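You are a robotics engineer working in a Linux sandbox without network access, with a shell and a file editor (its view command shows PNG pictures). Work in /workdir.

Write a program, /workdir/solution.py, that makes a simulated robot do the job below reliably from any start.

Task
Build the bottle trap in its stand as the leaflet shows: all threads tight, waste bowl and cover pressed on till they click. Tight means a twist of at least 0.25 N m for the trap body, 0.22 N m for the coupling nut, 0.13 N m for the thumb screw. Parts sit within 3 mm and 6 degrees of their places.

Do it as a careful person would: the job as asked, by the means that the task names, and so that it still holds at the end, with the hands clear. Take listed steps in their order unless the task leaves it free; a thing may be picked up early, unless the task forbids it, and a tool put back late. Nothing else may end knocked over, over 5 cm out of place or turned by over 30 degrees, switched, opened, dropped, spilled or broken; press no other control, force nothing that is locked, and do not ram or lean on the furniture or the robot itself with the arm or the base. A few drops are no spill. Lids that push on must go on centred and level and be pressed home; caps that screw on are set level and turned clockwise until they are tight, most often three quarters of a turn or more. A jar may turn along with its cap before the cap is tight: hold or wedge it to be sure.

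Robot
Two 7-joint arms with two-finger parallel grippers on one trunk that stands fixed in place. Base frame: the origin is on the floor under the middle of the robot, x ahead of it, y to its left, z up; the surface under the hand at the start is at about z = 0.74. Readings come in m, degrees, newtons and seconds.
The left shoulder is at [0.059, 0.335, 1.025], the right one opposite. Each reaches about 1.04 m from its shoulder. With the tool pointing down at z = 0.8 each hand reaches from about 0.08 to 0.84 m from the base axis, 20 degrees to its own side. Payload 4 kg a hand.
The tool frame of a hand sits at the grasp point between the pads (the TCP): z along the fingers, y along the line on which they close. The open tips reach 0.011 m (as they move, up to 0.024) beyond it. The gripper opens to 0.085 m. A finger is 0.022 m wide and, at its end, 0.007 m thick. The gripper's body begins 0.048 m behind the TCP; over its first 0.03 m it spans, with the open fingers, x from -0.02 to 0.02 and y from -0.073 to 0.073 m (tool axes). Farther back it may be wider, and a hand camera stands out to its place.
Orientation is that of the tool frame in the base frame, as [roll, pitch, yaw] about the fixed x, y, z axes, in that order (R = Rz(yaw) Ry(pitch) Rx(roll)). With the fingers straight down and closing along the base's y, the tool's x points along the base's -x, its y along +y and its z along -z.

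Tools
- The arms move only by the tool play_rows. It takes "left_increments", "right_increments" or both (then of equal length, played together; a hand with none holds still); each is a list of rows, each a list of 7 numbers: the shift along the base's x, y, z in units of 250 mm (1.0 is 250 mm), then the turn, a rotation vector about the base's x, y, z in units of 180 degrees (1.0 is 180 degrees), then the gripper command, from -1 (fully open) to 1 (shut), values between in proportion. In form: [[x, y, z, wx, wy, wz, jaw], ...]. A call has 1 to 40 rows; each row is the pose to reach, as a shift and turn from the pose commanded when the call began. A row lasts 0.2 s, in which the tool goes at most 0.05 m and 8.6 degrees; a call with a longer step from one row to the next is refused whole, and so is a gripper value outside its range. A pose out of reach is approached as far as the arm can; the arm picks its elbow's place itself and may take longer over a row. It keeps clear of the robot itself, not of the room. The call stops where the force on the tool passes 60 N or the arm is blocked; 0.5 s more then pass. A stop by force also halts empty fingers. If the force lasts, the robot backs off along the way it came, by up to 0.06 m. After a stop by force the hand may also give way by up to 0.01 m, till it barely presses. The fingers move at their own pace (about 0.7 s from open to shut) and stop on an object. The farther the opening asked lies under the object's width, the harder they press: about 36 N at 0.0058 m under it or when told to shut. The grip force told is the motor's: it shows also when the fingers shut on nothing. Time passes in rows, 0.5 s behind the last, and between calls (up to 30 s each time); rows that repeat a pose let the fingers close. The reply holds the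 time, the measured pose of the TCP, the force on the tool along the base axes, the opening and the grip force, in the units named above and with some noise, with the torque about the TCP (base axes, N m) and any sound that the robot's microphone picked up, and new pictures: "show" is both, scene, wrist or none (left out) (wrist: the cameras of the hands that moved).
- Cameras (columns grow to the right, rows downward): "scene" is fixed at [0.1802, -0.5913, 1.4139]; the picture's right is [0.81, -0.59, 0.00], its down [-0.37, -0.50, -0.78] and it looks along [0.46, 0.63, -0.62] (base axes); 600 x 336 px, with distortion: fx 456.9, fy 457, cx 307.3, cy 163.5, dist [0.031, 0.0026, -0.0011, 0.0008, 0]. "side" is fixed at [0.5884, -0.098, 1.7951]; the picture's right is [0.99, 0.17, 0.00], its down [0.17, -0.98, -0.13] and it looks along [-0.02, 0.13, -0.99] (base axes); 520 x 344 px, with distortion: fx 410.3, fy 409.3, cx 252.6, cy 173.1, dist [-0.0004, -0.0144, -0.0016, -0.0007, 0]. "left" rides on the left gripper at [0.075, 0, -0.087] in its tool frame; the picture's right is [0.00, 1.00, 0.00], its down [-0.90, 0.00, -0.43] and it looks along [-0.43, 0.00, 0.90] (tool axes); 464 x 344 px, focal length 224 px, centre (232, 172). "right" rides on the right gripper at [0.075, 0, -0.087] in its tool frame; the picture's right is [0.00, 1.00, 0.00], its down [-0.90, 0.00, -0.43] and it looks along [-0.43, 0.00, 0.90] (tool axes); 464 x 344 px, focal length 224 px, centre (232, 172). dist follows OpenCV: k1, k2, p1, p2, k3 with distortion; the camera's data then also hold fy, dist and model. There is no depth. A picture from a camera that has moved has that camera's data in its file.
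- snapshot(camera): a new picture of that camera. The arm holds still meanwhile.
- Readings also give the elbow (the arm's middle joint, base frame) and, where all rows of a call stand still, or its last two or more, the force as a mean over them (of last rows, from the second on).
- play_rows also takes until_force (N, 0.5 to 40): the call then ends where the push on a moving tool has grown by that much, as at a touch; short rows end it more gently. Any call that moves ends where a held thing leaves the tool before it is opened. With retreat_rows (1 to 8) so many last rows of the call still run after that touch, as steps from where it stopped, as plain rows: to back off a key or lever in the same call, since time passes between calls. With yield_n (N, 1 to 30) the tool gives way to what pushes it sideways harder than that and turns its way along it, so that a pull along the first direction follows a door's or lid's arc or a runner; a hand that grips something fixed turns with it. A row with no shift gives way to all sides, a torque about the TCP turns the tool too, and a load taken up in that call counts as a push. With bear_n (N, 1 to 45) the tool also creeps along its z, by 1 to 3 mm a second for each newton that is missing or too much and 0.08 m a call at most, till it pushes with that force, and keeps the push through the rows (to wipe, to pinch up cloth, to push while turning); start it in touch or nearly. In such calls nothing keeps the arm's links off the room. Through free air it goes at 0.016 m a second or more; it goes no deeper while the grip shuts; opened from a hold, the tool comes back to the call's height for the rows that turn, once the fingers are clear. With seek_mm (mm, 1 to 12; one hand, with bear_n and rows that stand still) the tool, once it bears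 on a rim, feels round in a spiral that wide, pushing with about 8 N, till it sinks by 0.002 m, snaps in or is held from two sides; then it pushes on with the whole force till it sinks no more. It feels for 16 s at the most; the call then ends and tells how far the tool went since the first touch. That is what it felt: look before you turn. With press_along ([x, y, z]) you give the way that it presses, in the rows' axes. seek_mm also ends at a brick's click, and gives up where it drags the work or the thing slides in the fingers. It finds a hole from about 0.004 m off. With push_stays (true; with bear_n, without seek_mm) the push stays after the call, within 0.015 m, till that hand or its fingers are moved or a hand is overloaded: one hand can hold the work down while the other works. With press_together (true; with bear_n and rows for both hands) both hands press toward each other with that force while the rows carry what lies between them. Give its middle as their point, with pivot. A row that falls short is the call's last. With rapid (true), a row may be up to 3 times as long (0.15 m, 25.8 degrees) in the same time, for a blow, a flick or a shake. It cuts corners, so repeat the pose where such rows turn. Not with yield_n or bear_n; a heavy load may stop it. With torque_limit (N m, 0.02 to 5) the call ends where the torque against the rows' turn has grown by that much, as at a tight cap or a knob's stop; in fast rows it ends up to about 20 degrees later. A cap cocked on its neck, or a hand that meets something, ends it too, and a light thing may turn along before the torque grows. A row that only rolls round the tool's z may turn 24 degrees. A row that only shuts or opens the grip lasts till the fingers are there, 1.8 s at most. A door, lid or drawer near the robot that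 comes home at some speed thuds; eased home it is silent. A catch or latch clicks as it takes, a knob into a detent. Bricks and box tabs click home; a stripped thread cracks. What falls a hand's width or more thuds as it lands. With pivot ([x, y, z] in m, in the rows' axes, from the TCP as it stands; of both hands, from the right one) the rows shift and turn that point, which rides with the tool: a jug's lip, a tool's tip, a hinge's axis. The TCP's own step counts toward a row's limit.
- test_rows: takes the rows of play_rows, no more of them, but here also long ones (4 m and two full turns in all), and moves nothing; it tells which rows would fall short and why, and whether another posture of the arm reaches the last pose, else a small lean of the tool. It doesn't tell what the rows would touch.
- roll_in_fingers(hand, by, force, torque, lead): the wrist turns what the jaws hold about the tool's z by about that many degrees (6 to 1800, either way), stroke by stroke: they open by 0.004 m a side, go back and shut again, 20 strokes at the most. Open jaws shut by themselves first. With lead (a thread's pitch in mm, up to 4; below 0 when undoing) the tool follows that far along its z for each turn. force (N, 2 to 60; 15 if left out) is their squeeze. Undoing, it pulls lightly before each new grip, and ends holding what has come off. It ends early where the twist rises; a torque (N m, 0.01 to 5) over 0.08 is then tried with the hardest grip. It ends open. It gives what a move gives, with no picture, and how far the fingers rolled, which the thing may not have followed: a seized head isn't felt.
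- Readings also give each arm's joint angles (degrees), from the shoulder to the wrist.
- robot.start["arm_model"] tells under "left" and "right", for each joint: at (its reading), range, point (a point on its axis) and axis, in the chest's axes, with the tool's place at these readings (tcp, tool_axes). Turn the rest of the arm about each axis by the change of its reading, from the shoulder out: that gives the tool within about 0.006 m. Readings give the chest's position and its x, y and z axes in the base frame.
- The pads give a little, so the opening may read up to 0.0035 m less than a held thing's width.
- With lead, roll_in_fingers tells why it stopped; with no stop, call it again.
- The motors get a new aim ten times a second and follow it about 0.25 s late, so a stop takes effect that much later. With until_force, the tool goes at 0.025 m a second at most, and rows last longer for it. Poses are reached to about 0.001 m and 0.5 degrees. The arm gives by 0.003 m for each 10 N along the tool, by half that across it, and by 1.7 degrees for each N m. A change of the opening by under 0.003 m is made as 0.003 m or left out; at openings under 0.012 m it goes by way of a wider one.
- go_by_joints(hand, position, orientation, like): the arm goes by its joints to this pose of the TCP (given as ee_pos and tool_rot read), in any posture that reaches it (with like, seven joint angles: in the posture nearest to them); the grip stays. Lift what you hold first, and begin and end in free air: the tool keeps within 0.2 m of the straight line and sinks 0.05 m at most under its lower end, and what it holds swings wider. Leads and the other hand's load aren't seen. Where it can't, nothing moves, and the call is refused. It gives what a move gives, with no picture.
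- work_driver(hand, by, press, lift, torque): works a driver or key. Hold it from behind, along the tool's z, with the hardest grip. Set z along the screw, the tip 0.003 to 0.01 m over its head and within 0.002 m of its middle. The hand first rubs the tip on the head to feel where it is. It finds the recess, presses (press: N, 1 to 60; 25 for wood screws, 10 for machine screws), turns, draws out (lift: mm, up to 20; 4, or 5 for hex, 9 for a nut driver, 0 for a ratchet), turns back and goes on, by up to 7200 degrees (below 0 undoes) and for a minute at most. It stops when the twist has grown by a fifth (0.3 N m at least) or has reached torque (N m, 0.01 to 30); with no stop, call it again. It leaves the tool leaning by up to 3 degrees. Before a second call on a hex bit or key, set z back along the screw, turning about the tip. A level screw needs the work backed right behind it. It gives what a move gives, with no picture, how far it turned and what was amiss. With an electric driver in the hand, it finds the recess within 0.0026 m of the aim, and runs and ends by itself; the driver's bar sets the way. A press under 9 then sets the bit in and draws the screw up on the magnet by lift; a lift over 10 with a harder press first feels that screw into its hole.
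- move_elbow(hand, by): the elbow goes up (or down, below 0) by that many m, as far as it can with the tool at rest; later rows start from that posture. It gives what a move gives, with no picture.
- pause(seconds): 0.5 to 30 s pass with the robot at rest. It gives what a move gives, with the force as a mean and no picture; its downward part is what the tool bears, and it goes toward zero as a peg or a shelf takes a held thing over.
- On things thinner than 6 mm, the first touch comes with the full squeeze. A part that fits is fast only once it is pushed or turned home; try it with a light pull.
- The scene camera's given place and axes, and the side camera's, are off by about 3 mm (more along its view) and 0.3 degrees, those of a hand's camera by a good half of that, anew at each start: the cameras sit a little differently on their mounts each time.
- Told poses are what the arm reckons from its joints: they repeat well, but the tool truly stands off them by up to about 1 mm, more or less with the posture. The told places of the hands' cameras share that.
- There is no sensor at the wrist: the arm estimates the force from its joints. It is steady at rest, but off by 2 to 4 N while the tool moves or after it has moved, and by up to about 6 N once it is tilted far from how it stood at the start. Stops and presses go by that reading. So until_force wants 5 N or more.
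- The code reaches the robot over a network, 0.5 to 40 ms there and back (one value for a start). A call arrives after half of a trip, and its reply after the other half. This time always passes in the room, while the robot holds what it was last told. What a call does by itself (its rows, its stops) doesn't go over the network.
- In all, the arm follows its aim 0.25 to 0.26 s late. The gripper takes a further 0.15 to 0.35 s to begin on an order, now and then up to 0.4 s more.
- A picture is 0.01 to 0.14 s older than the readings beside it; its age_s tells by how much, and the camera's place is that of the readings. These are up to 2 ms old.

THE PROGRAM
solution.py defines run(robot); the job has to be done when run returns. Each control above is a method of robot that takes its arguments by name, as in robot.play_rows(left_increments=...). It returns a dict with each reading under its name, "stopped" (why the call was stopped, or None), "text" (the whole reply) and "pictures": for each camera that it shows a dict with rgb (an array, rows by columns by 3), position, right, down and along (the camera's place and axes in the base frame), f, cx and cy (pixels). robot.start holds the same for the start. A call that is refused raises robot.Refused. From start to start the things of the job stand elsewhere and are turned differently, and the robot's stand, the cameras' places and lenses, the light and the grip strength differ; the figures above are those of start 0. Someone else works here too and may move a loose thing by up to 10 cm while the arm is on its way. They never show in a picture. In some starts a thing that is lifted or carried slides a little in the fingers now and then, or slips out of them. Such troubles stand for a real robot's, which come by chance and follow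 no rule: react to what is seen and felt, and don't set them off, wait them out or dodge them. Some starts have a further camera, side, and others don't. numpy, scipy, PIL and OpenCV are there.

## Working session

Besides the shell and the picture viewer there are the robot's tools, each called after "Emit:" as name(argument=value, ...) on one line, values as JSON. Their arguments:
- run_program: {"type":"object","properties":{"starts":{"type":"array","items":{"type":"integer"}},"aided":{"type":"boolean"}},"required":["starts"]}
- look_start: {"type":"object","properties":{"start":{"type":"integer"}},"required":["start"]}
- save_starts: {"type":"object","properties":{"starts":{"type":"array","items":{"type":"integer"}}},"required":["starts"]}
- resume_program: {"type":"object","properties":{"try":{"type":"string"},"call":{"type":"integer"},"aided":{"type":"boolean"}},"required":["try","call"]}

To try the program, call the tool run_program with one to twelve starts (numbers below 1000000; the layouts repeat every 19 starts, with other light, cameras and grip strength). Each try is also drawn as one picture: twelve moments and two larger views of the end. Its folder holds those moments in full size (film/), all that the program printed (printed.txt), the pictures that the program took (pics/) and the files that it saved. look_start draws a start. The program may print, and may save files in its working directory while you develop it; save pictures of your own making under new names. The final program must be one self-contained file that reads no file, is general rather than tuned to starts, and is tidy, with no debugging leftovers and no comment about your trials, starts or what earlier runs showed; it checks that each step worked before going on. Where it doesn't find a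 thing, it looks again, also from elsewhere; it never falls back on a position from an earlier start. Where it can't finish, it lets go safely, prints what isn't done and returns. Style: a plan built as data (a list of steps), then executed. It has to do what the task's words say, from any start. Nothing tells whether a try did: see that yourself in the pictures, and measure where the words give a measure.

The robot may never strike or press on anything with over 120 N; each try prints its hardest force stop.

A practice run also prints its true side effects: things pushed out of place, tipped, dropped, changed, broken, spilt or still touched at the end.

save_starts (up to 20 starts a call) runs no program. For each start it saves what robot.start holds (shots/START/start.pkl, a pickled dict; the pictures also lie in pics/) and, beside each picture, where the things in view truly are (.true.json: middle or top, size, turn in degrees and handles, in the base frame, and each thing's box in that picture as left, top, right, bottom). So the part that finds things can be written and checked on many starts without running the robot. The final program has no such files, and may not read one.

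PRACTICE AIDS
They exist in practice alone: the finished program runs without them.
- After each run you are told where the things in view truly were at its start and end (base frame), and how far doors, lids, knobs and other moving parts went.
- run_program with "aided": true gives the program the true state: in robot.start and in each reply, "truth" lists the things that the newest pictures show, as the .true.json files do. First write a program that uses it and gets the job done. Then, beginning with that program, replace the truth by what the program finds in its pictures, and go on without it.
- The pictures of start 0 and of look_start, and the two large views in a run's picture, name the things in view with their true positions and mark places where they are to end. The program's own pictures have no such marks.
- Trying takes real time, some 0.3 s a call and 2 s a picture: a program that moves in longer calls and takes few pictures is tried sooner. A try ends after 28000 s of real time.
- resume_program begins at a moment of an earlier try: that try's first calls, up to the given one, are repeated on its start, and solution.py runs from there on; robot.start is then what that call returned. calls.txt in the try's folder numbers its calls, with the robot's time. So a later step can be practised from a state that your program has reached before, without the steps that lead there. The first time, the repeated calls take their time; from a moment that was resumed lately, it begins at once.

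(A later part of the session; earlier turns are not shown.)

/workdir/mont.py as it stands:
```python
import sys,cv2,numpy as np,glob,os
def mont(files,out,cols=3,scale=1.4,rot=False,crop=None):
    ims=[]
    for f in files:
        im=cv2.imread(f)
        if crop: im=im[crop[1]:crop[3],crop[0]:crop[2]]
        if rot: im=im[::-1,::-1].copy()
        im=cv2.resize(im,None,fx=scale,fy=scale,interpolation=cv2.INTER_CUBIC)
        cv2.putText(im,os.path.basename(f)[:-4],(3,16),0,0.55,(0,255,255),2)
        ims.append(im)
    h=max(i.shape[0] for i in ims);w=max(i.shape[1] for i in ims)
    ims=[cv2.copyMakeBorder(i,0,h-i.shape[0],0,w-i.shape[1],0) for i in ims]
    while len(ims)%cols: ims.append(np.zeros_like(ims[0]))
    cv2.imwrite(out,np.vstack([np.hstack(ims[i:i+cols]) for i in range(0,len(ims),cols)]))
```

Emit:
run_program(starts=[167,168,169,170,172,173,174,175,176,177])

```text
start 167: the program ran to its end; ended at 1792 s after 1341 calls; force stops 0; side effects: none; picture: runs/075_start167/film.png
truly, at the start (base frame, m): trap cup middle [0.461, 0.081, 0.785], turned -90.0 degrees; hair sieve middle [0.545, 0.116, 0.78], turned -60.0 degrees; cup seal middle [0.641, 0.081, 0.765], turned -90.0 degrees; dip pipe middle [0.454, -0.037, 0.819], turned 178.0 degrees; pipe washer middle [0.461, 0.171, 0.766], turned -90.0 degrees; slip ring middle [0.461, 0.256, 0.765], turned -90.0 degrees; waste gasket middle [0.551, -0.179, 0.765], turned -90.0 degrees; fibre washer middle [0.641, -0.179, 0.765], turned -90.0 degrees; waste strainer middle [0.49, -0.359, 0.765], turned -153.0 degrees; trap body middle [0.644, 0.208, 0.781], turned 67.0 degrees; coupling nut middle [0.551, 0.256, 0.77], turned -90.0 degrees; waste bowl middle [0.458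, -0.138, 0.78], turned -27.0 degrees; thumb screw middle [0.517, -0.291, 0.765], turned 56.0 degrees; waste cover middle [0.624, -0.317, 0.765], turned -123.0 degrees; trap stand middle [0.586, -0.049, 0.773], turned -90.0 degrees; trap parts board middle [0.546, -0.049, 0.759], turned -90.0 degrees
truly, at the end (base frame, m): trap cup middle [0.587, -0.048, 0.805], turned -152.0 degrees; hair sieve middle [0.588, -0.048, 0.819], turned -128.0 degrees; cup seal middle [0.587, -0.048, 0.818], turned -125.0 degrees; dip pipe middle [0.588, -0.048, 0.888], turned -128.0 degrees; pipe washer middle [0.588, -0.048, 0.903], turned -133.0 degrees; slip ring middle [0.588, -0.048, 0.909], turned -111.0 degrees; waste gasket middle [0.588, -0.049, 0.976], turned 15.0 degrees; fibre washer middle [0.587, -0.048, 0.981], turned 40.0 degrees; waste strainer middle [0.588, -0.048, 0.976], turned -84.0 degrees; trap body middle [0.587, -0.068, 0.859], turned -92.0 degrees; coupling nut middle [0.587, -0.048, 0.901], turned 175.0 degrees; waste bowl middle [0.588, -0.048, 0.958], turned 33.0 degrees; thumb screw middle [0.588, -0.048, 0.979], turned 120.0 degrees; waste cover middle [0.588, -0.048, 0.999], turned -33.0 degrees; cup divider middle [0.593, 0.584, 0.806], turned -90.0 degrees; brown mailer left front ear middle [0.42, -0.611, 0.741], turned to -0.0 degrees (shut 90.0, open 0.0)
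truly, parts that move: brown mailer left inner wall turns from 90 (shut) to 0 (open) degrees: 0 at the start, 0 to 0 on the way, 0 at the end; brown mailer left wall top turns from 90 (shut) to 0 (open) degrees: 0 at the start, 0 to 0 on the way, 0 at the end; brown mailer left front ear turns from 90 (shut) to 0 (open) degrees: -0 at the start, -0 to -0 on the way, -0 at the end
The bottle trap is built.

start 168: the program ran to its end; ended at 2055 s after 1484 calls; force stops 0; side effects: none; picture: runs/075_start168/film.png
truly, at the start (base frame, m): trap cup middle [0.461, 0.181, 0.785], turned -90.0 degrees; hair sieve middle [0.551, 0.181, 0.78], turned -90.0 degrees; cup seal middle [0.641, 0.181, 0.765], turned -90.0 degrees; dip pipe middle [0.632, 0.396, 0.819], turned 87.0 degrees; pipe washer middle [0.461, 0.271, 0.766], turned -90.0 degrees; slip ring middle [0.461, 0.356, 0.765], turned -90.0 degrees; waste gasket middle [0.551, -0.079, 0.765], turned -90.0 degrees; fibre washer middle [0.641, -0.079, 0.765], turned -90.0 degrees; waste strainer middle [0.458, 0.028, 0.765], turned -60.0 degrees; trap body middle [0.667, 0.309, 0.779], turned 4.0 degrees; coupling nut middle [0.571, 0.4, 0.77], turned -3.0 degrees; waste bowl middle [0.482, -0.252, 0.78], turned 30.0 degrees; thumb screw middle [0.458, -0.182, 0.765], turned 78.0 degrees; waste cover middle [0.678, -0.196, 0.765], turned 42.0 degrees; trap stand middle [0.586, 0.051, 0.773], turned -90.0 degrees; trap parts board middle [0.546, 0.051, 0.759], turned -90.0 degrees
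truly, at the end (base frame, m): trap cup middle [0.587, 0.05, 0.805], turned -151.0 degrees; hair sieve middle [0.588, 0.049, 0.819], turned -163.0 degrees; cup seal middle [0.588, 0.049, 0.818], turned -107.0 degrees; dip pipe middle [0.588, 0.05, 0.888], turned 151.0 degrees; pipe washer middle [0.588, 0.049, 0.903], turned -141.0 degrees; slip ring middle [0.588, 0.049, 0.909], turned 141.0 degrees; waste gasket middle [0.588, 0.05, 0.976], turned -107.0 degrees; fibre washer middle [0.587, 0.05, 0.981], turned -86.0 degrees; waste strainer middle [0.588, 0.05, 0.976], turned -6.0 degrees; trap body middle [0.587, 0.03, 0.859], turned -89.0 degrees; coupling nut middle [0.587, 0.05, 0.901], turned -120.0 degrees; waste bowl middle [0.588, 0.05, 0.958], turned 105.0 degrees; thumb screw middle [0.588, 0.05, 0.979], turned -2.0 degrees; waste cover middle [0.588, 0.05, 0.999], turned 114.0 degrees; brown mailer left front ear middle [0.419, -0.511, 0.741], turned to -0.0 degrees (shut 90.0, open 0.0); cup divider middle [0.593, 0.684, 0.806], turned -90.0 degrees
truly, parts that move: brown mailer left front ear turns from 90 (shut) to 0 (open) degrees: -0 at the start, -0 to -0 on the way, -0 at the end; brown mailer left wall top turns from 90 (shut) to 0 (open) degrees: 0 at the start, 0 to 0 on the way, 0 at the end; brown mailer left outer wall turns from 90 (shut) to 0 (open) degrees: -0 at the start, -0 to -0 on the way, -0 at the end; brown mailer left inner wall turns from 90 (shut) to 0 (open) degrees: 0 at the start, 0 to 0 on the way, 0 at the end
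The bottle trap is built.

start 169: the program ran to its end; ended at 1643 s after 1189 calls; force stops 0; side effects: none; picture: runs/075_start169/film.png
truly, at the start (base frame, m): trap cup middle [0.461, 0.081, 0.785], turned -90.0 degrees; hair sieve middle [0.454, -0.027, 0.78], turned -120.0 degrees; cup seal middle [0.641, 0.081, 0.765], turned -90.0 degrees; dip pipe middle [0.551, 0.171, 0.819], turned -90.0 degrees; pipe washer middle [0.461, 0.171, 0.766], turned -90.0 degrees; slip ring middle [0.461, 0.256, 0.765], turned -90.0 degrees; waste gasket middle [0.551, -0.179, 0.765], turned -90.0 degrees; fibre washer middle [0.641, -0.179, 0.765], turned -90.0 degrees; waste strainer middle [0.461, -0.269, 0.765], turned -90.0 degrees; trap body middle [0.693, 0.248, 0.776], turned -43.0 degrees; coupling nut middle [0.563, 0.089, 0.77], turned -140.0 degrees; waste bowl middle [0.548, -0.264, 0.78], turned -31.0 degrees; thumb screw middle [0.6, -0.353, 0.765], turned -27.0 degrees; waste cover middle [0.67, -0.287, 0.765], turned 8.0 degrees; trap stand middle [0.586, -0.049, 0.773], turned -90.0 degrees; trap parts board middle [0.546, -0.049, 0.759], turned -90.0 degrees
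truly, at the end (base frame, m): trap cup middle [0.587, -0.049, 0.805], turned -151.0 degrees; hair sieve middle [0.588, -0.049, 0.819], turned -76.0 degrees; cup seal middle [0.587, -0.048, 0.818], turned 142.0 degrees; dip pipe middle [0.588, -0.049, 0.888], turned -160.0 degrees; pipe washer middle [0.587, -0.05, 0.903], turned -116.0 degrees; slip ring middle [0.588, -0.049, 0.909], turned -122.0 degrees; waste gasket middle [0.587, -0.049, 0.976], turned -108.0 degrees; fibre washer middle [0.587, -0.049, 0.981], turned -86.0 degrees; waste strainer middle [0.587, -0.05, 0.976], turned -26.0 degrees; trap body middle [0.588, -0.069, 0.859], turned -89.0 degrees; coupling nut middle [0.587, -0.049, 0.901], turned -104.0 degrees; waste bowl middle [0.588, -0.049, 0.958], turned 45.0 degrees; thumb screw middle [0.588, -0.049, 0.979], turned 80.0 degrees; waste cover middle [0.588, -0.049, 0.999], turned 53.0 degrees; cup divider middle [0.593, 0.584, 0.806], turned -90.0 degrees; brown mailer left front ear middle [0.42, -0.611, 0.741], turned to -0.0 degrees (shut 90.0, open 0.0)
truly, parts that move: brown mailer left inner wall turns from 90 (shut) to 0 (open) degrees: 0 at the start, 0 to 0 on the way, 0 at the end; brown mailer left wall top turns from 90 (shut) to 0 (open) degrees: 0 at the start, 0 to 0 on the way, 0 at the end; brown mailer left front ear turns from 90 (shut) to 0 (open) degrees: -0 at the start, -0 to -0 on the way, -0 at the end
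The bottle trap is built.

start 170: the program ran to its end; ended at 1766 s after 1303 calls; force stops 0; side effects: none; picture: runs/075_start170/film.png
truly, at the start (base frame, m): trap cup middle [0.455, 0.065, 0.785], turned 151.0 degrees; hair sieve middle [0.537, 0.108, 0.78], turned 76.0 degrees; cup seal middle [0.641, 0.081, 0.765], turned -90.0 degrees; dip pipe middle [0.528, 0.193, 0.819], turned -95.0 degrees; pipe washer middle [0.461, 0.171, 0.766], turned -90.0 degrees; slip ring middle [0.461, 0.256, 0.765], turned -90.0 degrees; waste gasket middle [0.551, -0.179, 0.765], turned -90.0 degrees; fibre washer middle [0.641, -0.179, 0.765], turned -90.0 degrees; waste strainer middle [0.461, -0.269, 0.765], turned -90.0 degrees; trap body middle [0.64, 0.192, 0.781], turned -126.0 degrees; coupling nut middle [0.611, 0.299, 0.77], turned -55.0 degrees; waste bowl middle [0.452, -0.057, 0.78], turned 79.0 degrees; thumb screw middle [0.456, -0.2, 0.765], turned 23.0 degrees; waste cover middle [0.55, -0.327, 0.765], turned 69.0 degrees; trap stand middle [0.586, -0.049, 0.773], turned -90.0 degrees; trap parts board middle [0.546, -0.049, 0.759], turned -90.0 degrees
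truly, at the end (base frame, m): trap cup middle [0.587, -0.047, 0.805], turned 88.0 degrees; hair sieve middle [0.588, -0.047, 0.819], turned 12.0 degrees; cup seal middle [0.587, -0.048, 0.818], turned -121.0 degrees; dip pipe middle [0.587, -0.047, 0.888], turned -177.0 degrees; pipe washer middle [0.587, -0.047, 0.903], turned -133.0 degrees; slip ring middle [0.587, -0.047, 0.909], turned -129.0 degrees; waste gasket middle [0.587, -0.047, 0.976], turned -93.0 degrees; fibre washer middle [0.587, -0.047, 0.981], turned -93.0 degrees; waste strainer middle [0.587, -0.047, 0.976], turned -34.0 degrees; trap body middle [0.587, -0.067, 0.859], turned -90.0 degrees; coupling nut middle [0.587, -0.047, 0.901], turned -161.0 degrees; waste bowl middle [0.587, -0.047, 0.958], turned 137.0 degrees; thumb screw middle [0.587, -0.047, 0.979], turned -14.0 degrees; waste cover middle [0.587, -0.047, 0.999], turned 113.0 degrees; cup divider middle [0.593, 0.584, 0.806], turned -90.0 degrees; brown mailer left front ear middle [0.419, -0.611, 0.741], turned to -0.0 degrees (shut 90.0, open 0.0)
truly, parts that move: brown mailer left inner wall turns from 90 (shut) to 0 (open) degrees: 0 at the start, 0 to 0 on the way, 0 at the end; brown mailer left wall top turns from 90 (shut) to 0 (open) degrees: 0 at the start, 0 to 0 on the way, 0 at the end; brown mailer left front ear turns from 90 (shut) to 0 (open) degrees: -0 at the start, -0 to -0 on the way, -0 at the end
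The bottle trap is built.

start 172: the program ran to its end; ended at 1616 s after 1168 calls; force stops 0; side effects: none; picture: runs/075_start172/film.png
truly, at the start (base frame, m): trap cup middle [0.459, -0.011, 0.785], turned -23.0 degrees; hair sieve middle [0.491, 0.117, 0.78], turned 179.0 degrees; cup seal middle [0.641, 0.131, 0.765], turned -90.0 degrees; dip pipe middle [0.547, 0.255, 0.819], turned 146.0 degrees; pipe washer middle [0.461, 0.221, 0.766], turned -90.0 degrees; slip ring middle [0.461, 0.306, 0.765], turned -90.0 degrees; waste gasket middle [0.551, -0.129, 0.765], turned -90.0 degrees; fibre washer middle [0.641, -0.129, 0.765], turned -90.0 degrees; waste strainer middle [0.487, -0.256, 0.765], turned -54.0 degrees; trap body middle [0.641, 0.241, 0.794], turned 90.0 degrees; coupling nut middle [0.641, 0.339, 0.77], turned 60.0 degrees; waste bowl middle [0.461, -0.129, 0.78], turned -90.0 degrees; thumb screw middle [0.662, -0.206, 0.765], turned 86.0 degrees; waste cover middle [0.632, -0.294, 0.765], turned -54.0 degrees; trap stand middle [0.586, 0.001, 0.773], turned -90.0 degrees; trap parts board middle [0.546, 0.001, 0.759], turned -90.0 degrees
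truly, at the end (base frame, m): trap cup middle [0.587, 0.0, 0.805], turned 27.0 degrees; hair sieve middle [0.586, 0.0, 0.819], turned 119.0 degrees; dip pipe middle [0.586, 0.0, 0.888], turned 69.0 degrees; waste gasket middle [0.586, 0.0, 0.976], turned -109.0 degrees; fibre washer middle [0.586, 0.0, 0.981], turned -86.0 degrees; waste strainer middle [0.585, 0.0, 0.976], turned 7.0 degrees; trap body middle [0.586, -0.02, 0.859], turned -91.0 degrees; coupling nut middle [0.586, 0.0, 0.901], turned -49.0 degrees; waste bowl middle [0.586, 0.0, 0.958], turned -29.0 degrees; thumb screw middle [0.586, 0.0, 0.979], turned 80.0 degrees; waste cover middle [0.586, 0.0, 0.999], turned 35.0 degrees; cup divider middle [0.593, 0.634, 0.806], turned -90.0 degrees; brown mailer left front ear middle [0.419, -0.561, 0.741], turned to -0.0 degrees (shut 90.0, open 0.0); brown mailer left outer wall middle [0.508, -0.552, 0.741], turned to -0.0 degrees (shut 90.0, open 0.0); brown mailer left wall top middle [0.508, -0.517, 0.741], turned to 0.0 degrees (shut 90.0, open 0.0); brown mailer left inner wall middle [0.508, -0.483, 0.741], turned to 0.0 degrees (shut 90.0, open 0.0)
truly, parts that move: brown mailer left inner wall turns from 90 (shut) to 0 (open) degrees: 0 at the start, 0 to 0 on the way, 0 at the end; brown mailer left wall top turns from 90 (shut) to 0 (open) degrees: 0 at the start, 0 to 0 on the way, 0 at the end; brown mailer left front ear turns from 90 (shut) to 0 (open) degrees: -0 at the start, -0 to -0 on the way, -0 at the end; brown mailer left outer wall turns from 90 (shut) to 0 (open) degrees: -0 at the start, -0 to -0 on the way, -0 at the end
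The bottle trap is built.

start 173: the program ran to its end; ended at 2201 s after 1556 calls; force stops 0; side effects: none; picture: runs/075_start173/film.png
truly, at the start (base frame, m): trap cup middle [0.461, 0.181, 0.785], turned -90.0 degrees; hair sieve middle [0.551, 0.181, 0.78], turned -90.0 degrees; cup seal middle [0.641, 0.181, 0.765], turned -90.0 degrees; dip pipe middle [0.623, 0.267, 0.819], turned -53.0 degrees; pipe washer middle [0.461, 0.271, 0.766], turned -90.0 degrees; slip ring middle [0.461, 0.356, 0.765], turned -90.0 degrees; waste gasket middle [0.551, -0.079, 0.765], turned -90.0 degrees; fibre washer middle [0.641, -0.079, 0.765], turned -90.0 degrees; waste strainer middle [0.456, -0.228, 0.765], turned 28.0 degrees; trap body middle [0.637, 0.352, 0.781], turned -2.0 degrees; coupling nut middle [0.543, 0.391, 0.77], turned -122.0 degrees; waste bowl middle [0.461, -0.079, 0.78], turned -90.0 degrees; thumb screw middle [0.477, 0.039, 0.765], turned 21.0 degrees; waste cover middle [0.667, -0.196, 0.765], turned 148.0 degrees; trap parts board middle [0.546, 0.051, 0.759], turned -90.0 degrees; trap stand middle [0.586, 0.051, 0.773], turned -90.0 degrees
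truly, at the end (base frame, m): trap cup middle [0.588, 0.051, 0.805], turned -151.0 degrees; hair sieve middle [0.588, 0.05, 0.819], turned -170.0 degrees; cup seal middle [0.588, 0.05, 0.818], turned -103.0 degrees; dip pipe middle [0.589, 0.05, 0.888], turned -104.0 degrees; pipe washer middle [0.589, 0.05, 0.903], turned -137.0 degrees; slip ring middle [0.589, 0.05, 0.909], turned 117.0 degrees; waste gasket middle [0.588, 0.05, 0.976], turned -103.0 degrees; fibre washer middle [0.588, 0.05, 0.981], turned -80.0 degrees; waste strainer middle [0.588, 0.05, 0.976], turned -99.0 degrees; trap body middle [0.588, 0.031, 0.859], turned -92.0 degrees; coupling nut middle [0.588, 0.051, 0.901], turned 132.0 degrees; waste bowl middle [0.589, 0.05, 0.958], turned -169.0 degrees; thumb screw middle [0.589, 0.05, 0.979], turned 105.0 degrees; waste cover middle [0.589, 0.05, 0.999], turned -138.0 degrees; brown mailer left front ear middle [0.419, -0.511, 0.741], turned to -0.0 degrees (shut 90.0, open 0.0); cup divider middle [0.593, 0.684, 0.806], turned -90.0 degrees
truly, parts that move: brown mailer left front ear turns from 90 (shut) to 0 (open) degrees: -0 at the start, -0 to -0 on the way, -0 at the end; brown mailer left wall top turns from 90 (shut) to 0 (open) degrees: 0 at the start, 0 to 0 on the way, 0 at the end; brown mailer left outer wall turns from 90 (shut) to 0 (open) degrees: -0 at the start, -0 to -0 on the way, -0 at the end; brown mailer left inner wall turns from 90 (shut) to 0 (open) degrees: 0 at the start, 0 to 0 on the way, 0 at the end; brown mailer front wall turns from 90 (shut) to 0 (open) degrees: 0 at the start, 0 to 0 on the way, 0 at the end
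The bottle trap is built.

start 174: the program ran to its end; ended at 2051 s after 1419 calls; force stops 0; side effects: none; picture: runs/075_start174/film.png
truly, at the start (base frame, m): trap cup middle [0.511, 0.081, 0.785], turned -90.0 degrees; hair sieve middle [0.586, 0.11, 0.78], turned -15.0 degrees; cup seal middle [0.691, 0.081, 0.765], turned -90.0 degrees; dip pipe middle [0.601, 0.171, 0.819], turned -90.0 degrees; pipe washer middle [0.511, 0.171, 0.766], turned -90.0 degrees; slip ring middle [0.511, 0.256, 0.765], turned -90.0 degrees; waste gasket middle [0.601, -0.179, 0.765], turned -90.0 degrees; fibre washer middle [0.691, -0.179, 0.765], turned -90.0 degrees; waste strainer middle [0.526, -0.265, 0.765], turned -136.0 degrees; trap body middle [0.679, 0.189, 0.781], turned -93.0 degrees; coupling nut middle [0.686, 0.299, 0.77], turned -109.0 degrees; waste bowl middle [0.685, -0.343, 0.78], turned 93.0 degrees; thumb screw middle [0.53, -0.153, 0.765], turned -88.0 degrees; waste cover middle [0.537, -0.365, 0.765], turned -23.0 degrees; trap stand middle [0.636, -0.049, 0.773], turned -90.0 degrees; trap parts board middle [0.596, -0.049, 0.759], turned -90.0 degrees
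truly, at the end (base frame, m): trap cup middle [0.637, -0.048, 0.805], turned -32.0 degrees; hair sieve middle [0.637, -0.047, 0.819], turned 31.0 degrees; cup seal middle [0.637, -0.047, 0.818], turned -119.0 degrees; dip pipe middle [0.636, -0.047, 0.888], turned -148.0 degrees; pipe washer middle [0.636, -0.047, 0.903], turned -109.0 degrees; slip ring middle [0.637, -0.047, 0.909], turned -128.0 degrees; waste gasket middle [0.637, -0.047, 0.976], turned -17.0 degrees; fibre washer middle [0.637, -0.047, 0.981], turned -85.0 degrees; waste strainer middle [0.636, -0.047, 0.976], turned -71.0 degrees; trap body middle [0.636, -0.068, 0.859], turned -92.0 degrees; coupling nut middle [0.637, -0.048, 0.901], turned 163.0 degrees; waste bowl middle [0.636, -0.047, 0.958], turned -171.0 degrees; thumb screw middle [0.636, -0.047, 0.979], turned -5.0 degrees; waste cover middle [0.636, -0.047, 0.999], turned 67.0 degrees; brown mailer left front ear middle [0.469, -0.611, 0.741], turned to -0.0 degrees (shut 90.0, open 0.0); cup divider middle [0.643, 0.584, 0.806], turned -90.0 degrees
truly, parts that move: brown mailer left inner wall turns from 90 (shut) to 0 (open) degrees: 0 at the start, 0 to 0 on the way, 0 at the end; brown mailer left front ear turns from 90 (shut) to 0 (open) degrees: -0 at the start, -0 to -0 on the way, -0 at the end
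The bottle trap is built.

start 175: the program ran to its end; ended at 2082 s after 1421 calls; force stops 0; side effects: none; picture: runs/075_start175/film.png
truly, at the start (base frame, m): trap cup middle [0.511, 0.081, 0.785], turned -90.0 degrees; hair sieve middle [0.601, 0.081, 0.78], turned -90.0 degrees; cup seal middle [0.691, 0.081, 0.765], turned -90.0 degrees; dip pipe middle [0.601, 0.171, 0.819], turned -90.0 degrees; pipe washer middle [0.511, 0.171, 0.766], turned -90.0 degrees; slip ring middle [0.511, 0.256, 0.765], turned -90.0 degrees; waste gasket middle [0.601, -0.179, 0.765], turned -90.0 degrees; fibre washer middle [0.691, -0.179, 0.765], turned -90.0 degrees; waste strainer middle [0.68, -0.364, 0.765], turned 157.0 degrees; trap body middle [0.693, 0.241, 0.781], turned 77.0 degrees; coupling nut middle [0.595, 0.3, 0.77], turned -111.0 degrees; waste bowl middle [0.704, -0.263, 0.78], turned -169.0 degrees; thumb screw middle [0.64, -0.25, 0.765], turned 5.0 degrees; waste cover middle [0.51, -0.073, 0.765], turned 152.0 degrees; trap stand middle [0.636, -0.049, 0.773], turned -90.0 degrees; trap parts board middle [0.596, -0.049, 0.759], turned -90.0 degrees
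truly, at the end (base frame, m): trap cup middle [0.636, -0.048, 0.805], turned -32.0 degrees; hair sieve middle [0.636, -0.048, 0.819], turned -46.0 degrees; cup seal middle [0.636, -0.048, 0.818], turned -122.0 degrees; dip pipe middle [0.636, -0.047, 0.888], turned -156.0 degrees; pipe washer middle [0.636, -0.047, 0.903], turned -76.0 degrees; slip ring middle [0.637, -0.047, 0.909], turned -123.0 degrees; waste gasket middle [0.636, -0.047, 0.976], turned -109.0 degrees; fibre washer middle [0.636, -0.047, 0.981], turned -86.0 degrees; waste strainer middle [0.636, -0.047, 0.976], turned -133.0 degrees; trap body middle [0.636, -0.068, 0.859], turned -91.0 degrees; coupling nut middle [0.636, -0.048, 0.901], turned 159.0 degrees; waste bowl middle [0.636, -0.047, 0.958], turned -78.0 degrees; thumb screw middle [0.636, -0.047, 0.979], turned 107.0 degrees; waste cover middle [0.636, -0.047, 0.999], turned -74.0 degrees; brown mailer left front ear middle [0.47, -0.611, 0.741], turned to -0.0 degrees (shut 90.0, open 0.0); cup divider middle [0.643, 0.584, 0.806], turned -90.0 degrees
truly, parts that move: brown mailer left inner wall turns from 90 (shut) to 0 (open) degrees: 0 at the start, 0 to 0 on the way, 0 at the end; brown mailer left front ear turns from 90 (shut) to 0 (open) degrees: -0 at the start, -0 to -0 on the way, -0 at the end
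The bottle trap is built.

start 176: the program ran to its end; ended at 1871 s after 1344 calls; force stops 0; side effects: none; picture: runs/075_start176/film.png
truly, at the start (base frame, m): trap cup middle [0.51, -0.166, 0.785], turned 88.0 degrees; hair sieve middle [0.71, 0.284, 0.78], turned -87.0 degrees; cup seal middle [0.691, 0.081, 0.765], turned -90.0 degrees; dip pipe middle [0.625, 0.203, 0.819], turned -100.0 degrees; pipe washer middle [0.511, 0.171, 0.766], turned -90.0 degrees; slip ring middle [0.511, 0.256, 0.765], turned -90.0 degrees; waste gasket middle [0.601, -0.179, 0.765], turned -90.0 degrees; fibre washer middle [0.691, -0.179, 0.765], turned -90.0 degrees; waste strainer middle [0.511, -0.269, 0.765], turned -90.0 degrees; trap body middle [0.748, 0.163, 0.775], turned -180.0 degrees; coupling nut middle [0.523, 0.08, 0.77], turned 165.0 degrees; waste bowl middle [0.507, -0.086, 0.78], turned -82.0 degrees; thumb screw middle [0.561, -0.326, 0.765], turned -47.0 degrees; waste cover middle [0.688, -0.307, 0.765], turned -170.0 degrees; trap stand middle [0.636, -0.049, 0.773], turned -90.0 degrees; trap parts board middle [0.596, -0.049, 0.759], turned -90.0 degrees
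truly, at the end (base frame, m): trap cup middle [0.637, -0.048, 0.805], turned 148.0 degrees; cup seal middle [0.637, -0.048, 0.818], turned -106.0 degrees; dip pipe middle [0.638, -0.048, 0.888], turned -162.0 degrees; pipe washer middle [0.638, -0.048, 0.903], turned -73.0 degrees; slip ring middle [0.638, -0.048, 0.909], turned -125.0 degrees; waste gasket middle [0.637, -0.048, 0.976], turned -109.0 degrees; fibre washer middle [0.637, -0.048, 0.981], turned -86.0 degrees; waste strainer middle [0.637, -0.048, 0.976], turned -28.0 degrees; trap body middle [0.637, -0.068, 0.859], turned -91.0 degrees; coupling nut middle [0.637, -0.048, 0.901], turned -161.0 degrees; waste bowl middle [0.638, -0.048, 0.958], turned 43.0 degrees; thumb screw middle [0.638, -0.048, 0.979], turned 74.0 degrees; waste cover middle [0.638, -0.048, 0.999], turned -80.0 degrees; brown mailer left front ear middle [0.47, -0.611, 0.741], turned to -0.0 degrees (shut 90.0, open 0.0); cup divider middle [0.643, 0.584, 0.806], turned -90.0 degrees; brown mailer left inner wall middle [0.559, -0.533, 0.741], turned to 0.0 degrees (shut 90.0, open 0.0)
truly, parts that move: brown mailer left inner wall turns from 90 (shut) to 0 (open) degrees: 0 at the start, 0 to 0 on the way, 0 at the end; brown mailer left front ear turns from 90 (shut) to 0 (open) degrees: -0 at the start, -0 to -0 on the way, -0 at the end
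The bottle trap is built.

start 177: the program ran to its end; ended at 1857 s after 1321 calls; force stops 0; side effects: none; picture: runs/075_start177/film.png
truly, at the start (base frame, m): trap cup middle [0.47, 0.108, 0.785], turned -178.0 degrees; hair sieve middle [0.485, 0.178, 0.78], turned -89.0 degrees; cup seal middle [0.641, 0.181, 0.765], turned -90.0 degrees; dip pipe middle [0.551, 0.271, 0.819], turned -90.0 degrees; pipe washer middle [0.461, 0.271, 0.766], turned -90.0 degrees; slip ring middle [0.461, 0.356, 0.765], turned -90.0 degrees; waste gasket middle [0.551, -0.079, 0.765], turned -90.0 degrees; fibre washer middle [0.641, -0.079, 0.765], turned -90.0 degrees; waste strainer middle [0.453, -0.262, 0.765], turned 142.0 degrees; trap body middle [0.678, 0.332, 0.78], turned -40.0 degrees; coupling nut middle [0.545, 0.341, 0.77], turned -105.0 degrees; waste bowl middle [0.461, -0.079, 0.78], turned -90.0 degrees; thumb screw middle [0.483, -0.022, 0.765], turned 23.0 degrees; waste cover middle [0.652, -0.206, 0.765], turned -125.0 degrees; trap stand middle [0.586, 0.051, 0.773], turned -90.0 degrees; trap parts board middle [0.546, 0.051, 0.759], turned -90.0 degrees
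truly, at the end (base frame, m): trap cup middle [0.587, 0.051, 0.805], turned 147.0 degrees; hair sieve middle [0.587, 0.051, 0.819], turned -168.0 degrees; cup seal middle [0.587, 0.05, 0.818], turned -105.0 degrees; dip pipe middle [0.587, 0.051, 0.888], turned 176.0 degrees; pipe washer middle [0.587, 0.051, 0.903], turned -139.0 degrees; slip ring middle [0.587, 0.051, 0.909], turned -128.0 degrees; waste gasket middle [0.587, 0.051, 0.976], turned -111.0 degrees; fibre washer middle [0.587, 0.051, 0.981], turned -133.0 degrees; waste strainer middle [0.587, 0.051, 0.976], turned -160.0 degrees; trap body middle [0.587, 0.031, 0.859], turned -91.0 degrees; coupling nut middle [0.587, 0.051, 0.901], turned 119.0 degrees; waste bowl middle [0.587, 0.051, 0.958], turned -137.0 degrees; thumb screw middle [0.587, 0.051, 0.979], turned 105.0 degrees; waste cover middle [0.587, 0.051, 0.999], turned -51.0 degrees; brown mailer left front ear middle [0.419, -0.511, 0.741], turned to -0.0 degrees (shut 90.0, open 0.0); cup divider middle [0.593, 0.684, 0.806], turned -90.0 degrees
truly, parts that move: brown mailer left front ear turns from 90 (shut) to 0 (open) degrees: -0 at the start, -0 to -0 on the way, -0 at the end; brown mailer left wall top turns from 90 (shut) to 0 (open) degrees: 0 at the start, 0 to 0 on the way, 0 at the end; brown mailer left outer wall turns from 90 (shut) to 0 (open) degrees: -0 at the start, -0 to -0 on the way, -0 at the end; brown mailer left inner wall turns from 90 (shut) to 0 (open) degrees: 0 at the start, 0 to 0 on the way, 0 at the end
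The bottle trap is built.
```

```bash
cd /workdir; md5sum solution.py final_v4.py runs/075_start167/solution.py; python - <<'E'
import glob
def rec(d):
    c=[l.split()[-1] for l in open(d+'/calls.txt') if l.strip() and l.split()[0].isdigit()]
    return [i+1 for i in range(len(c)-1) if c[i]=='pause' and c[i+1]!='snapshot' and (i==0 or c[i-1]!='pause')],len(c)
for d in sorted(glob.glob('runs/075_*')): print(d,rec(d))
print()
for d in sorted(glob.glob('runs/071_*')): print(d,rec(d),sum('recover ####' in l for l in open(d+'/log.txt')),sum('recover ####' in l and 'left the f' in l for l in open(d+'/log.txt')))
E
for s in 172 176; do ls runs/075_start$s/pics | grep png | sort -n | tr '\n' ' '; echo; done
```

```text
95d99ea660bb770dedaf8f555ad1c82f  solution.py
95d99ea660bb770dedaf8f555ad1c82f  final_v4.py
95d99ea660bb770dedaf8f555ad1c82f  runs/075_start167/solution.py
runs/075_start167 ([177, 180, 210, 212, 794, 796, 871, 1339], 1341)
runs/075_start168 ([366, 370, 570, 995, 999, 1087, 1482], 1484)
runs/075_start169 ([174, 177, 1187], 1189)
runs/075_start170 ([193, 196, 1301], 1303)
runs/075_start172 ([176, 179, 1166], 1168)
runs/075_start173 ([186, 557, 848, 1084, 1181, 1554], 1556)
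runs/075_start174 ([210, 853, 857, 1417], 1419)
runs/075_start175 ([76, 80, 248, 346, 348, 368, 370, 390, 392, 1103, 1105, 1419], 1421)
runs/075_start176 ([114, 218, 221, 250, 788, 792, 1342], 1344)
runs/075_start177 ([175, 281, 867, 1319], 1321)

runs/071_start137 ([148, 153, 242, 337, 339, 359, 361, 1456], 1458) 4 1
runs/071_start138 ([189, 804, 899, 1301], 1303) 3 2
runs/071_start140 ([170, 173, 1168], 1170) 1 0
runs/071_start141 ([198, 279, 874, 1406], 1408) 3 2
runs/071_start142 ([722, 922, 924, 1257], 1259) 2 1
runs/071_start143 ([183, 185, 213, 216, 357, 902, 1386], 1388) 4 0
runs/071_start144 ([206, 211, 232, 234, 828, 1312], 1314) 4 2
runs/071_start145 ([178, 180, 1162], 1164) 1 0
runs/071_start146 ([57, 61, 231, 233, 600, 602, 1341], 1343) 3 1
runs/071_start147 ([185, 1326], 1328) 1 0
000_left.png 000_right.png 000_scene.png 000_side.png 003_left.png 006_right.png 012_left.png 016_left.png 020_left.png 025_left.png 033_right.png 037_right.png 041_right.png 046_right.png 064_right.png 067_right.png 091_right.png 101_right.png 107_left.png 110_left.png 133_left.png 144_left.png 147_left.png 150_left.png 173_left.png 177_left.png 192_left.png 196_left.png 202_left.png 227_right.png 231_right.png 237_right.png 243_left.png 246_left.png 271_left.png 283_left.png 289_left.png 392_left.png 395_left.png 418_left.png 428_left.png 431_left.png 434_left.png 456_left.png 460_left.png 474_left.png 478_left.png 483_left.png 487_left.png 490_left.png 509_left.png 527_left.png 531_left.png 535_left.png 539_left.png 542_left.png 559_left.png 574_left.png 578_left.png 676_right.png 679_right.png 698_right.png 706_right.png 710_left.png 741_right.png 744_right.png 766_right.png 770_right.png 790_right.png 794_right.png 798_right.png 802_right.png 806_right.png 826_right.png 837_right.png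 841_right.png 846_right.png 850_right.png 854_right.png 877_right.png 891_right.png 896_right.png 899_right.png 924_right.png 943_right.png 947_right.png 953_right.png 961_left.png 972_right.png 1160_right.png 1163_right.png 1187_right.png 1201_right.png 1205_left.png 
000_left.png 000_right.png 000_scene.png 000_side.png 003_left.png 006_right.png 015_left.png 019_left.png 023_left.png 028_left.png 035_right.png 038_right.png 042_right.png 047_right.png 066_right.png 069_right.png 094_right.png 109_right.png 114_left.png 117_left.png 123_left.png 126_left.png 130_left.png 134_left.png 141_left.png 144_left.png 167_left.png 183_left.png 186_left.png 190_left.png 212_left.png 216_left.png 237_left.png 242_left.png 246_left.png 272_left.png 277_left.png 281_left.png 305_right.png 309_right.png 314_right.png 322_left.png 325_left.png 341_left.png 354_right.png 357_right.png 360_right.png 364_right.png 368_right.png 371_right.png 395_right.png 410_right.png 414_right.png 519_left.png 522_left.png 544_left.png 555_left.png 559_left.png 563_left.png 569_left.png 575_right.png 578_right.png 595_right.png 599_right.png 620_right.png 624_right.png 629_right.png 636_left.png 639_left.png 660_left.png 676_left.png 681_left.png 685_left.png 691_right.png 694_right.png 712_right.png 723_right.png 727_right.png 825_right.png 828_right.png 849_right.png 853_right.png 857_right.png 860_right.png 863_right.png 866_right.png 870_right.png 874_right.png 878_right.png 890_right.png 905_right.png 908_right.png 935_right.png 938_right.png 960_right.png 964_right.png 983_right.png 987_right.png 992_right.png 996_right.png 999_right.png 1021_right.png 1037_right.png 1041_right.png 1045_right.png 1049_right.png 1052_right.png 1071_right.png 1085_right.png 1090_right.png 1093_right.png 1115_right.png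 1142_right.png 1147_right.png 1152_right.png 1159_left.png 1176_right.png 1338_right.png 1341_right.png 1365_right.png 1373_right.png 1376_right.png 
```

View /workdir/runs/075_start176/film.png

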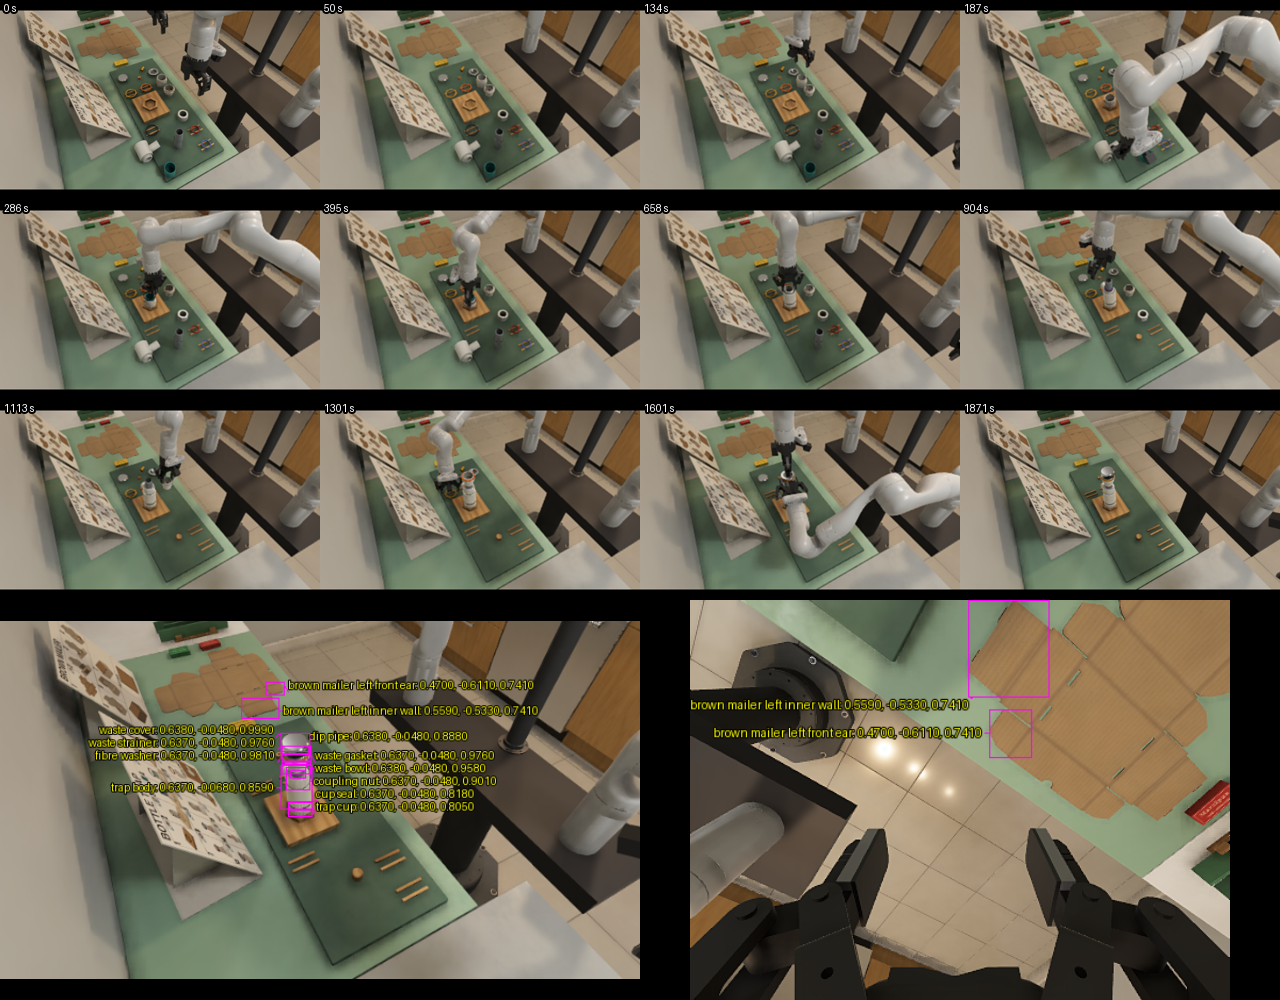

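```bash
cd /workdir; python - <<'E'
from mont import mont
import glob
a='runs/075_start172/pics/';b='runs/075_start176/pics/'
mont([a+n+'.png' for n in '231_right 237_right 478_left 531_left 535_left'.split()]+[b+'309_right.png'],'v/a.png',3,1.0)
# first picture after each recovery
out=[]
for d in sorted(glob.glob('runs/075_*')):
    c=[l.split()[-1] for l in open(d+'/calls.txt') if l.strip() and l.split()[0].isdigit()]
    fs=sorted([f for f in glob.glob(d+'/pics/*.png') if '/000_' not in f],key=lambda f:int(f.split('/')[-1].split('_')[0]))
    snaps=[i for i,x in enumerate(c) if x=='snapshot'];assert len(snaps)==len(fs)
    r=[i for i in range(len(c)-1) if c[i]=='pause' and c[i+1]!='snapshot' and (i==0 or c[i-1]!='pause')]
    r=[x for k,x in enumerate(r) if (k==0 or x-r[k-1]>6) and x<len(c)-8]
    for x in r:
        before=max(k for k,s in enumerate(snaps) if s<x)
        print(d[-3:],x,'calls since last picture',x-snaps[before],fs[before].split('/')[-1],fs[before+1].split('/')[-1])
        out.append((d[-3:],fs[before],fs[before+1]))
import cv2,numpy as np
for name,part in (('b',out[:14]),('c',out[14:])):
    ims=[]
    for s,f,g in part:
        for x in (f,g):
            im=cv2.resize(cv2.imread(x),None,fx=.55,fy=.55,interpolation=cv2.INTER_AREA);cv2.putText(im,s+' '+x.split('/')[-1][:-4],(2,12),0,.45,(0,255,255),1);ims.append(im)
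    while len(ims)%6: ims.append(0*ims[0])
    cv2.imwrite(f'v/{name}.png',np.vstack([np.hstack(ims[i:i+6]) for i in range(0,len(ims),6)]))
E
grep -n "#" solution.py | grep -v "^[0-9]*:# ---" | cut -c1-150; grep -nE "open\(|pickle|truth|imwrite|print\(" solution.py; head -22 solution.py
```

```text
167 176 calls since last picture 1 201_left.png 228_right.png
167 209 calls since last picture 1 237_right.png 262_right.png
167 793 calls since last picture 1 844_right.png 851_right.png
167 870 calls since last picture 1 923_right.png 929_right.png
168 365 calls since last picture 20 383_left.png 413_left.png
168 569 calls since last picture 21 593_left.png 624_left.png
168 994 calls since last picture 17 1032_left.png 1058_left.png
168 1086 calls since last picture 16 1127_right.png 1151_left.png
169 173 calls since last picture 1 198_left.png 220_right.png
170 192 calls since last picture 1 218_left.png 243_right.png
172 175 calls since last picture 1 202_left.png 227_right.png
173 185 calls since last picture 1 213_left.png 234_right.png
173 556 calls since last picture 1 602_left.png 625_left.png
173 847 calls since last picture 19 882_left.png 911_left.png
173 1083 calls since last picture 18 1123_right.png 1150_left.png
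173 1180 calls since last picture 12 1228_left.png 1250_left.png
174 209 calls since last picture 1 237_left.png 261_right.png
174 852 calls since last picture 14 890_right.png 912_right.png
175 75 calls since last picture 19 071_right.png 104_right.png
175 247 calls since last picture 1 277_left.png 301_right.png
175 345 calls since last picture 1 383_left.png 390_right.png
175 367 calls since last picture 1 406_left.png 414_right.png
175 389 calls since last picture 1 429_left.png 437_right.png
175 1102 calls since last picture 1 1158_right.png 1164_right.png
176 113 calls since last picture 1 134_left.png 141_left.png
176 217 calls since last picture 1 246_left.png 272_left.png
176 249 calls since last picture 1 281_left.png 305_right.png
176 787 calls since last picture 11 828_right.png 849_right.png
177 174 calls since last picture 1 201_left.png 227_right.png
177 280 calls since last picture 2 314_right.png 323_right.png
177 866 calls since last picture 1 919_left.png 943_left.png
260:    width: float = 0.0       # across the place where it is gripped
261:    grip: float = 0.0        # of the finger tips above its foot
262:    foot_grip: float = 0.0   # the same, when it stands on its head and is taken by its foot
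263:    seat: float = 0.0        # of its foot above the board, once it is home
264:    proud: float = 0.0       # how far above the seat it rests before it is screwed or pressed home
265:    period: float = 0.0      # degrees after which it looks the same again; 0 if it is round
266:    soft: bool = False       # a rubber ring, which is fitted by its wall
267:    slants: tuple = ()       # how far and which way it tilts when it is propped on what sticks out of it
425:# log(red/green), log(blue/green), their spread, and the range of log brightness, with the board at BOARD_RGB
690:TABLE_FRONT = 0.06       # the table ends within this much of the board's front
1236:CAMERA_DIP = -0.5        # the camera's side of the hand may not point down more than this beside the tower
1238:# how a held part may have slid, in mm: along the pads, across them, and down
1272:    # -- getting about
1322:    # -- looking
1430:    # -- choosing a grip
1536:    # -- picking up and putting down
1769:STIFFNESS = 1.5 / MM     # newtons of push for each metre that the aim lies below the hand
1770:WEDGING = 26 * MM        # an aim this much lower bears down with some 23 N and firms the grip on the thumb screw
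1772:OUTLET_HEADING = -76.0   # in the stand; three turns and a bit later the outlet points as in the leaflet
1782:    # -- the tower in the stand
1882:    # -- putting parts in
2010:    # -- pressing and screwing
2154:    # -- troubles
2191:    guide: Item = None       # the piece on which the part is lined up
2192:    rim: float = 0.0         # height above the board of what the part has to pass
2193:    ledge: float = 0.0       # and of the ledge round its hole, where that lies deeper
2194:    early: float = 0.0       # how far above its seat the fingers let go of it
2195:    lead: float = 0.0        # of the thread
2196:    torque: float = 0.0      # N m from which the thread is tight
2197:    push: float = 0.0        # N to bear down with
704:def footprint(points, cell):
725:    answers = np.array([cv2.filter2D(found, -1, footprint(cloud @ turn(EZ, yaw).T, cell)) for yaw in yaws])
2250:        print(f"Stopped: {trouble}. Not done: {left}")
2252:        print("The bottle trap is built.")
"""Builds the bottle trap in its stand.

The hand cameras find the board, the stand and the parts by fitting the kit's shapes to their pictures. PLAN, at the
end of this file, lists the leaflet's steps; each is carried out, checked by sight, feel or sound, and tried again if
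it has gone wrong.
"""
import itertools
from contextlib import contextmanager
from dataclasses import dataclass, replace
from functools import cached_property, lru_cache, partial

import cv2
import numpy as np
from scipy import ndimage, optimize
from scipy.spatial.transform import Rotation

MM = 0.001
EX, EY, EZ = np.eye(3)


# ---------------------------------------------------------------- frames
```

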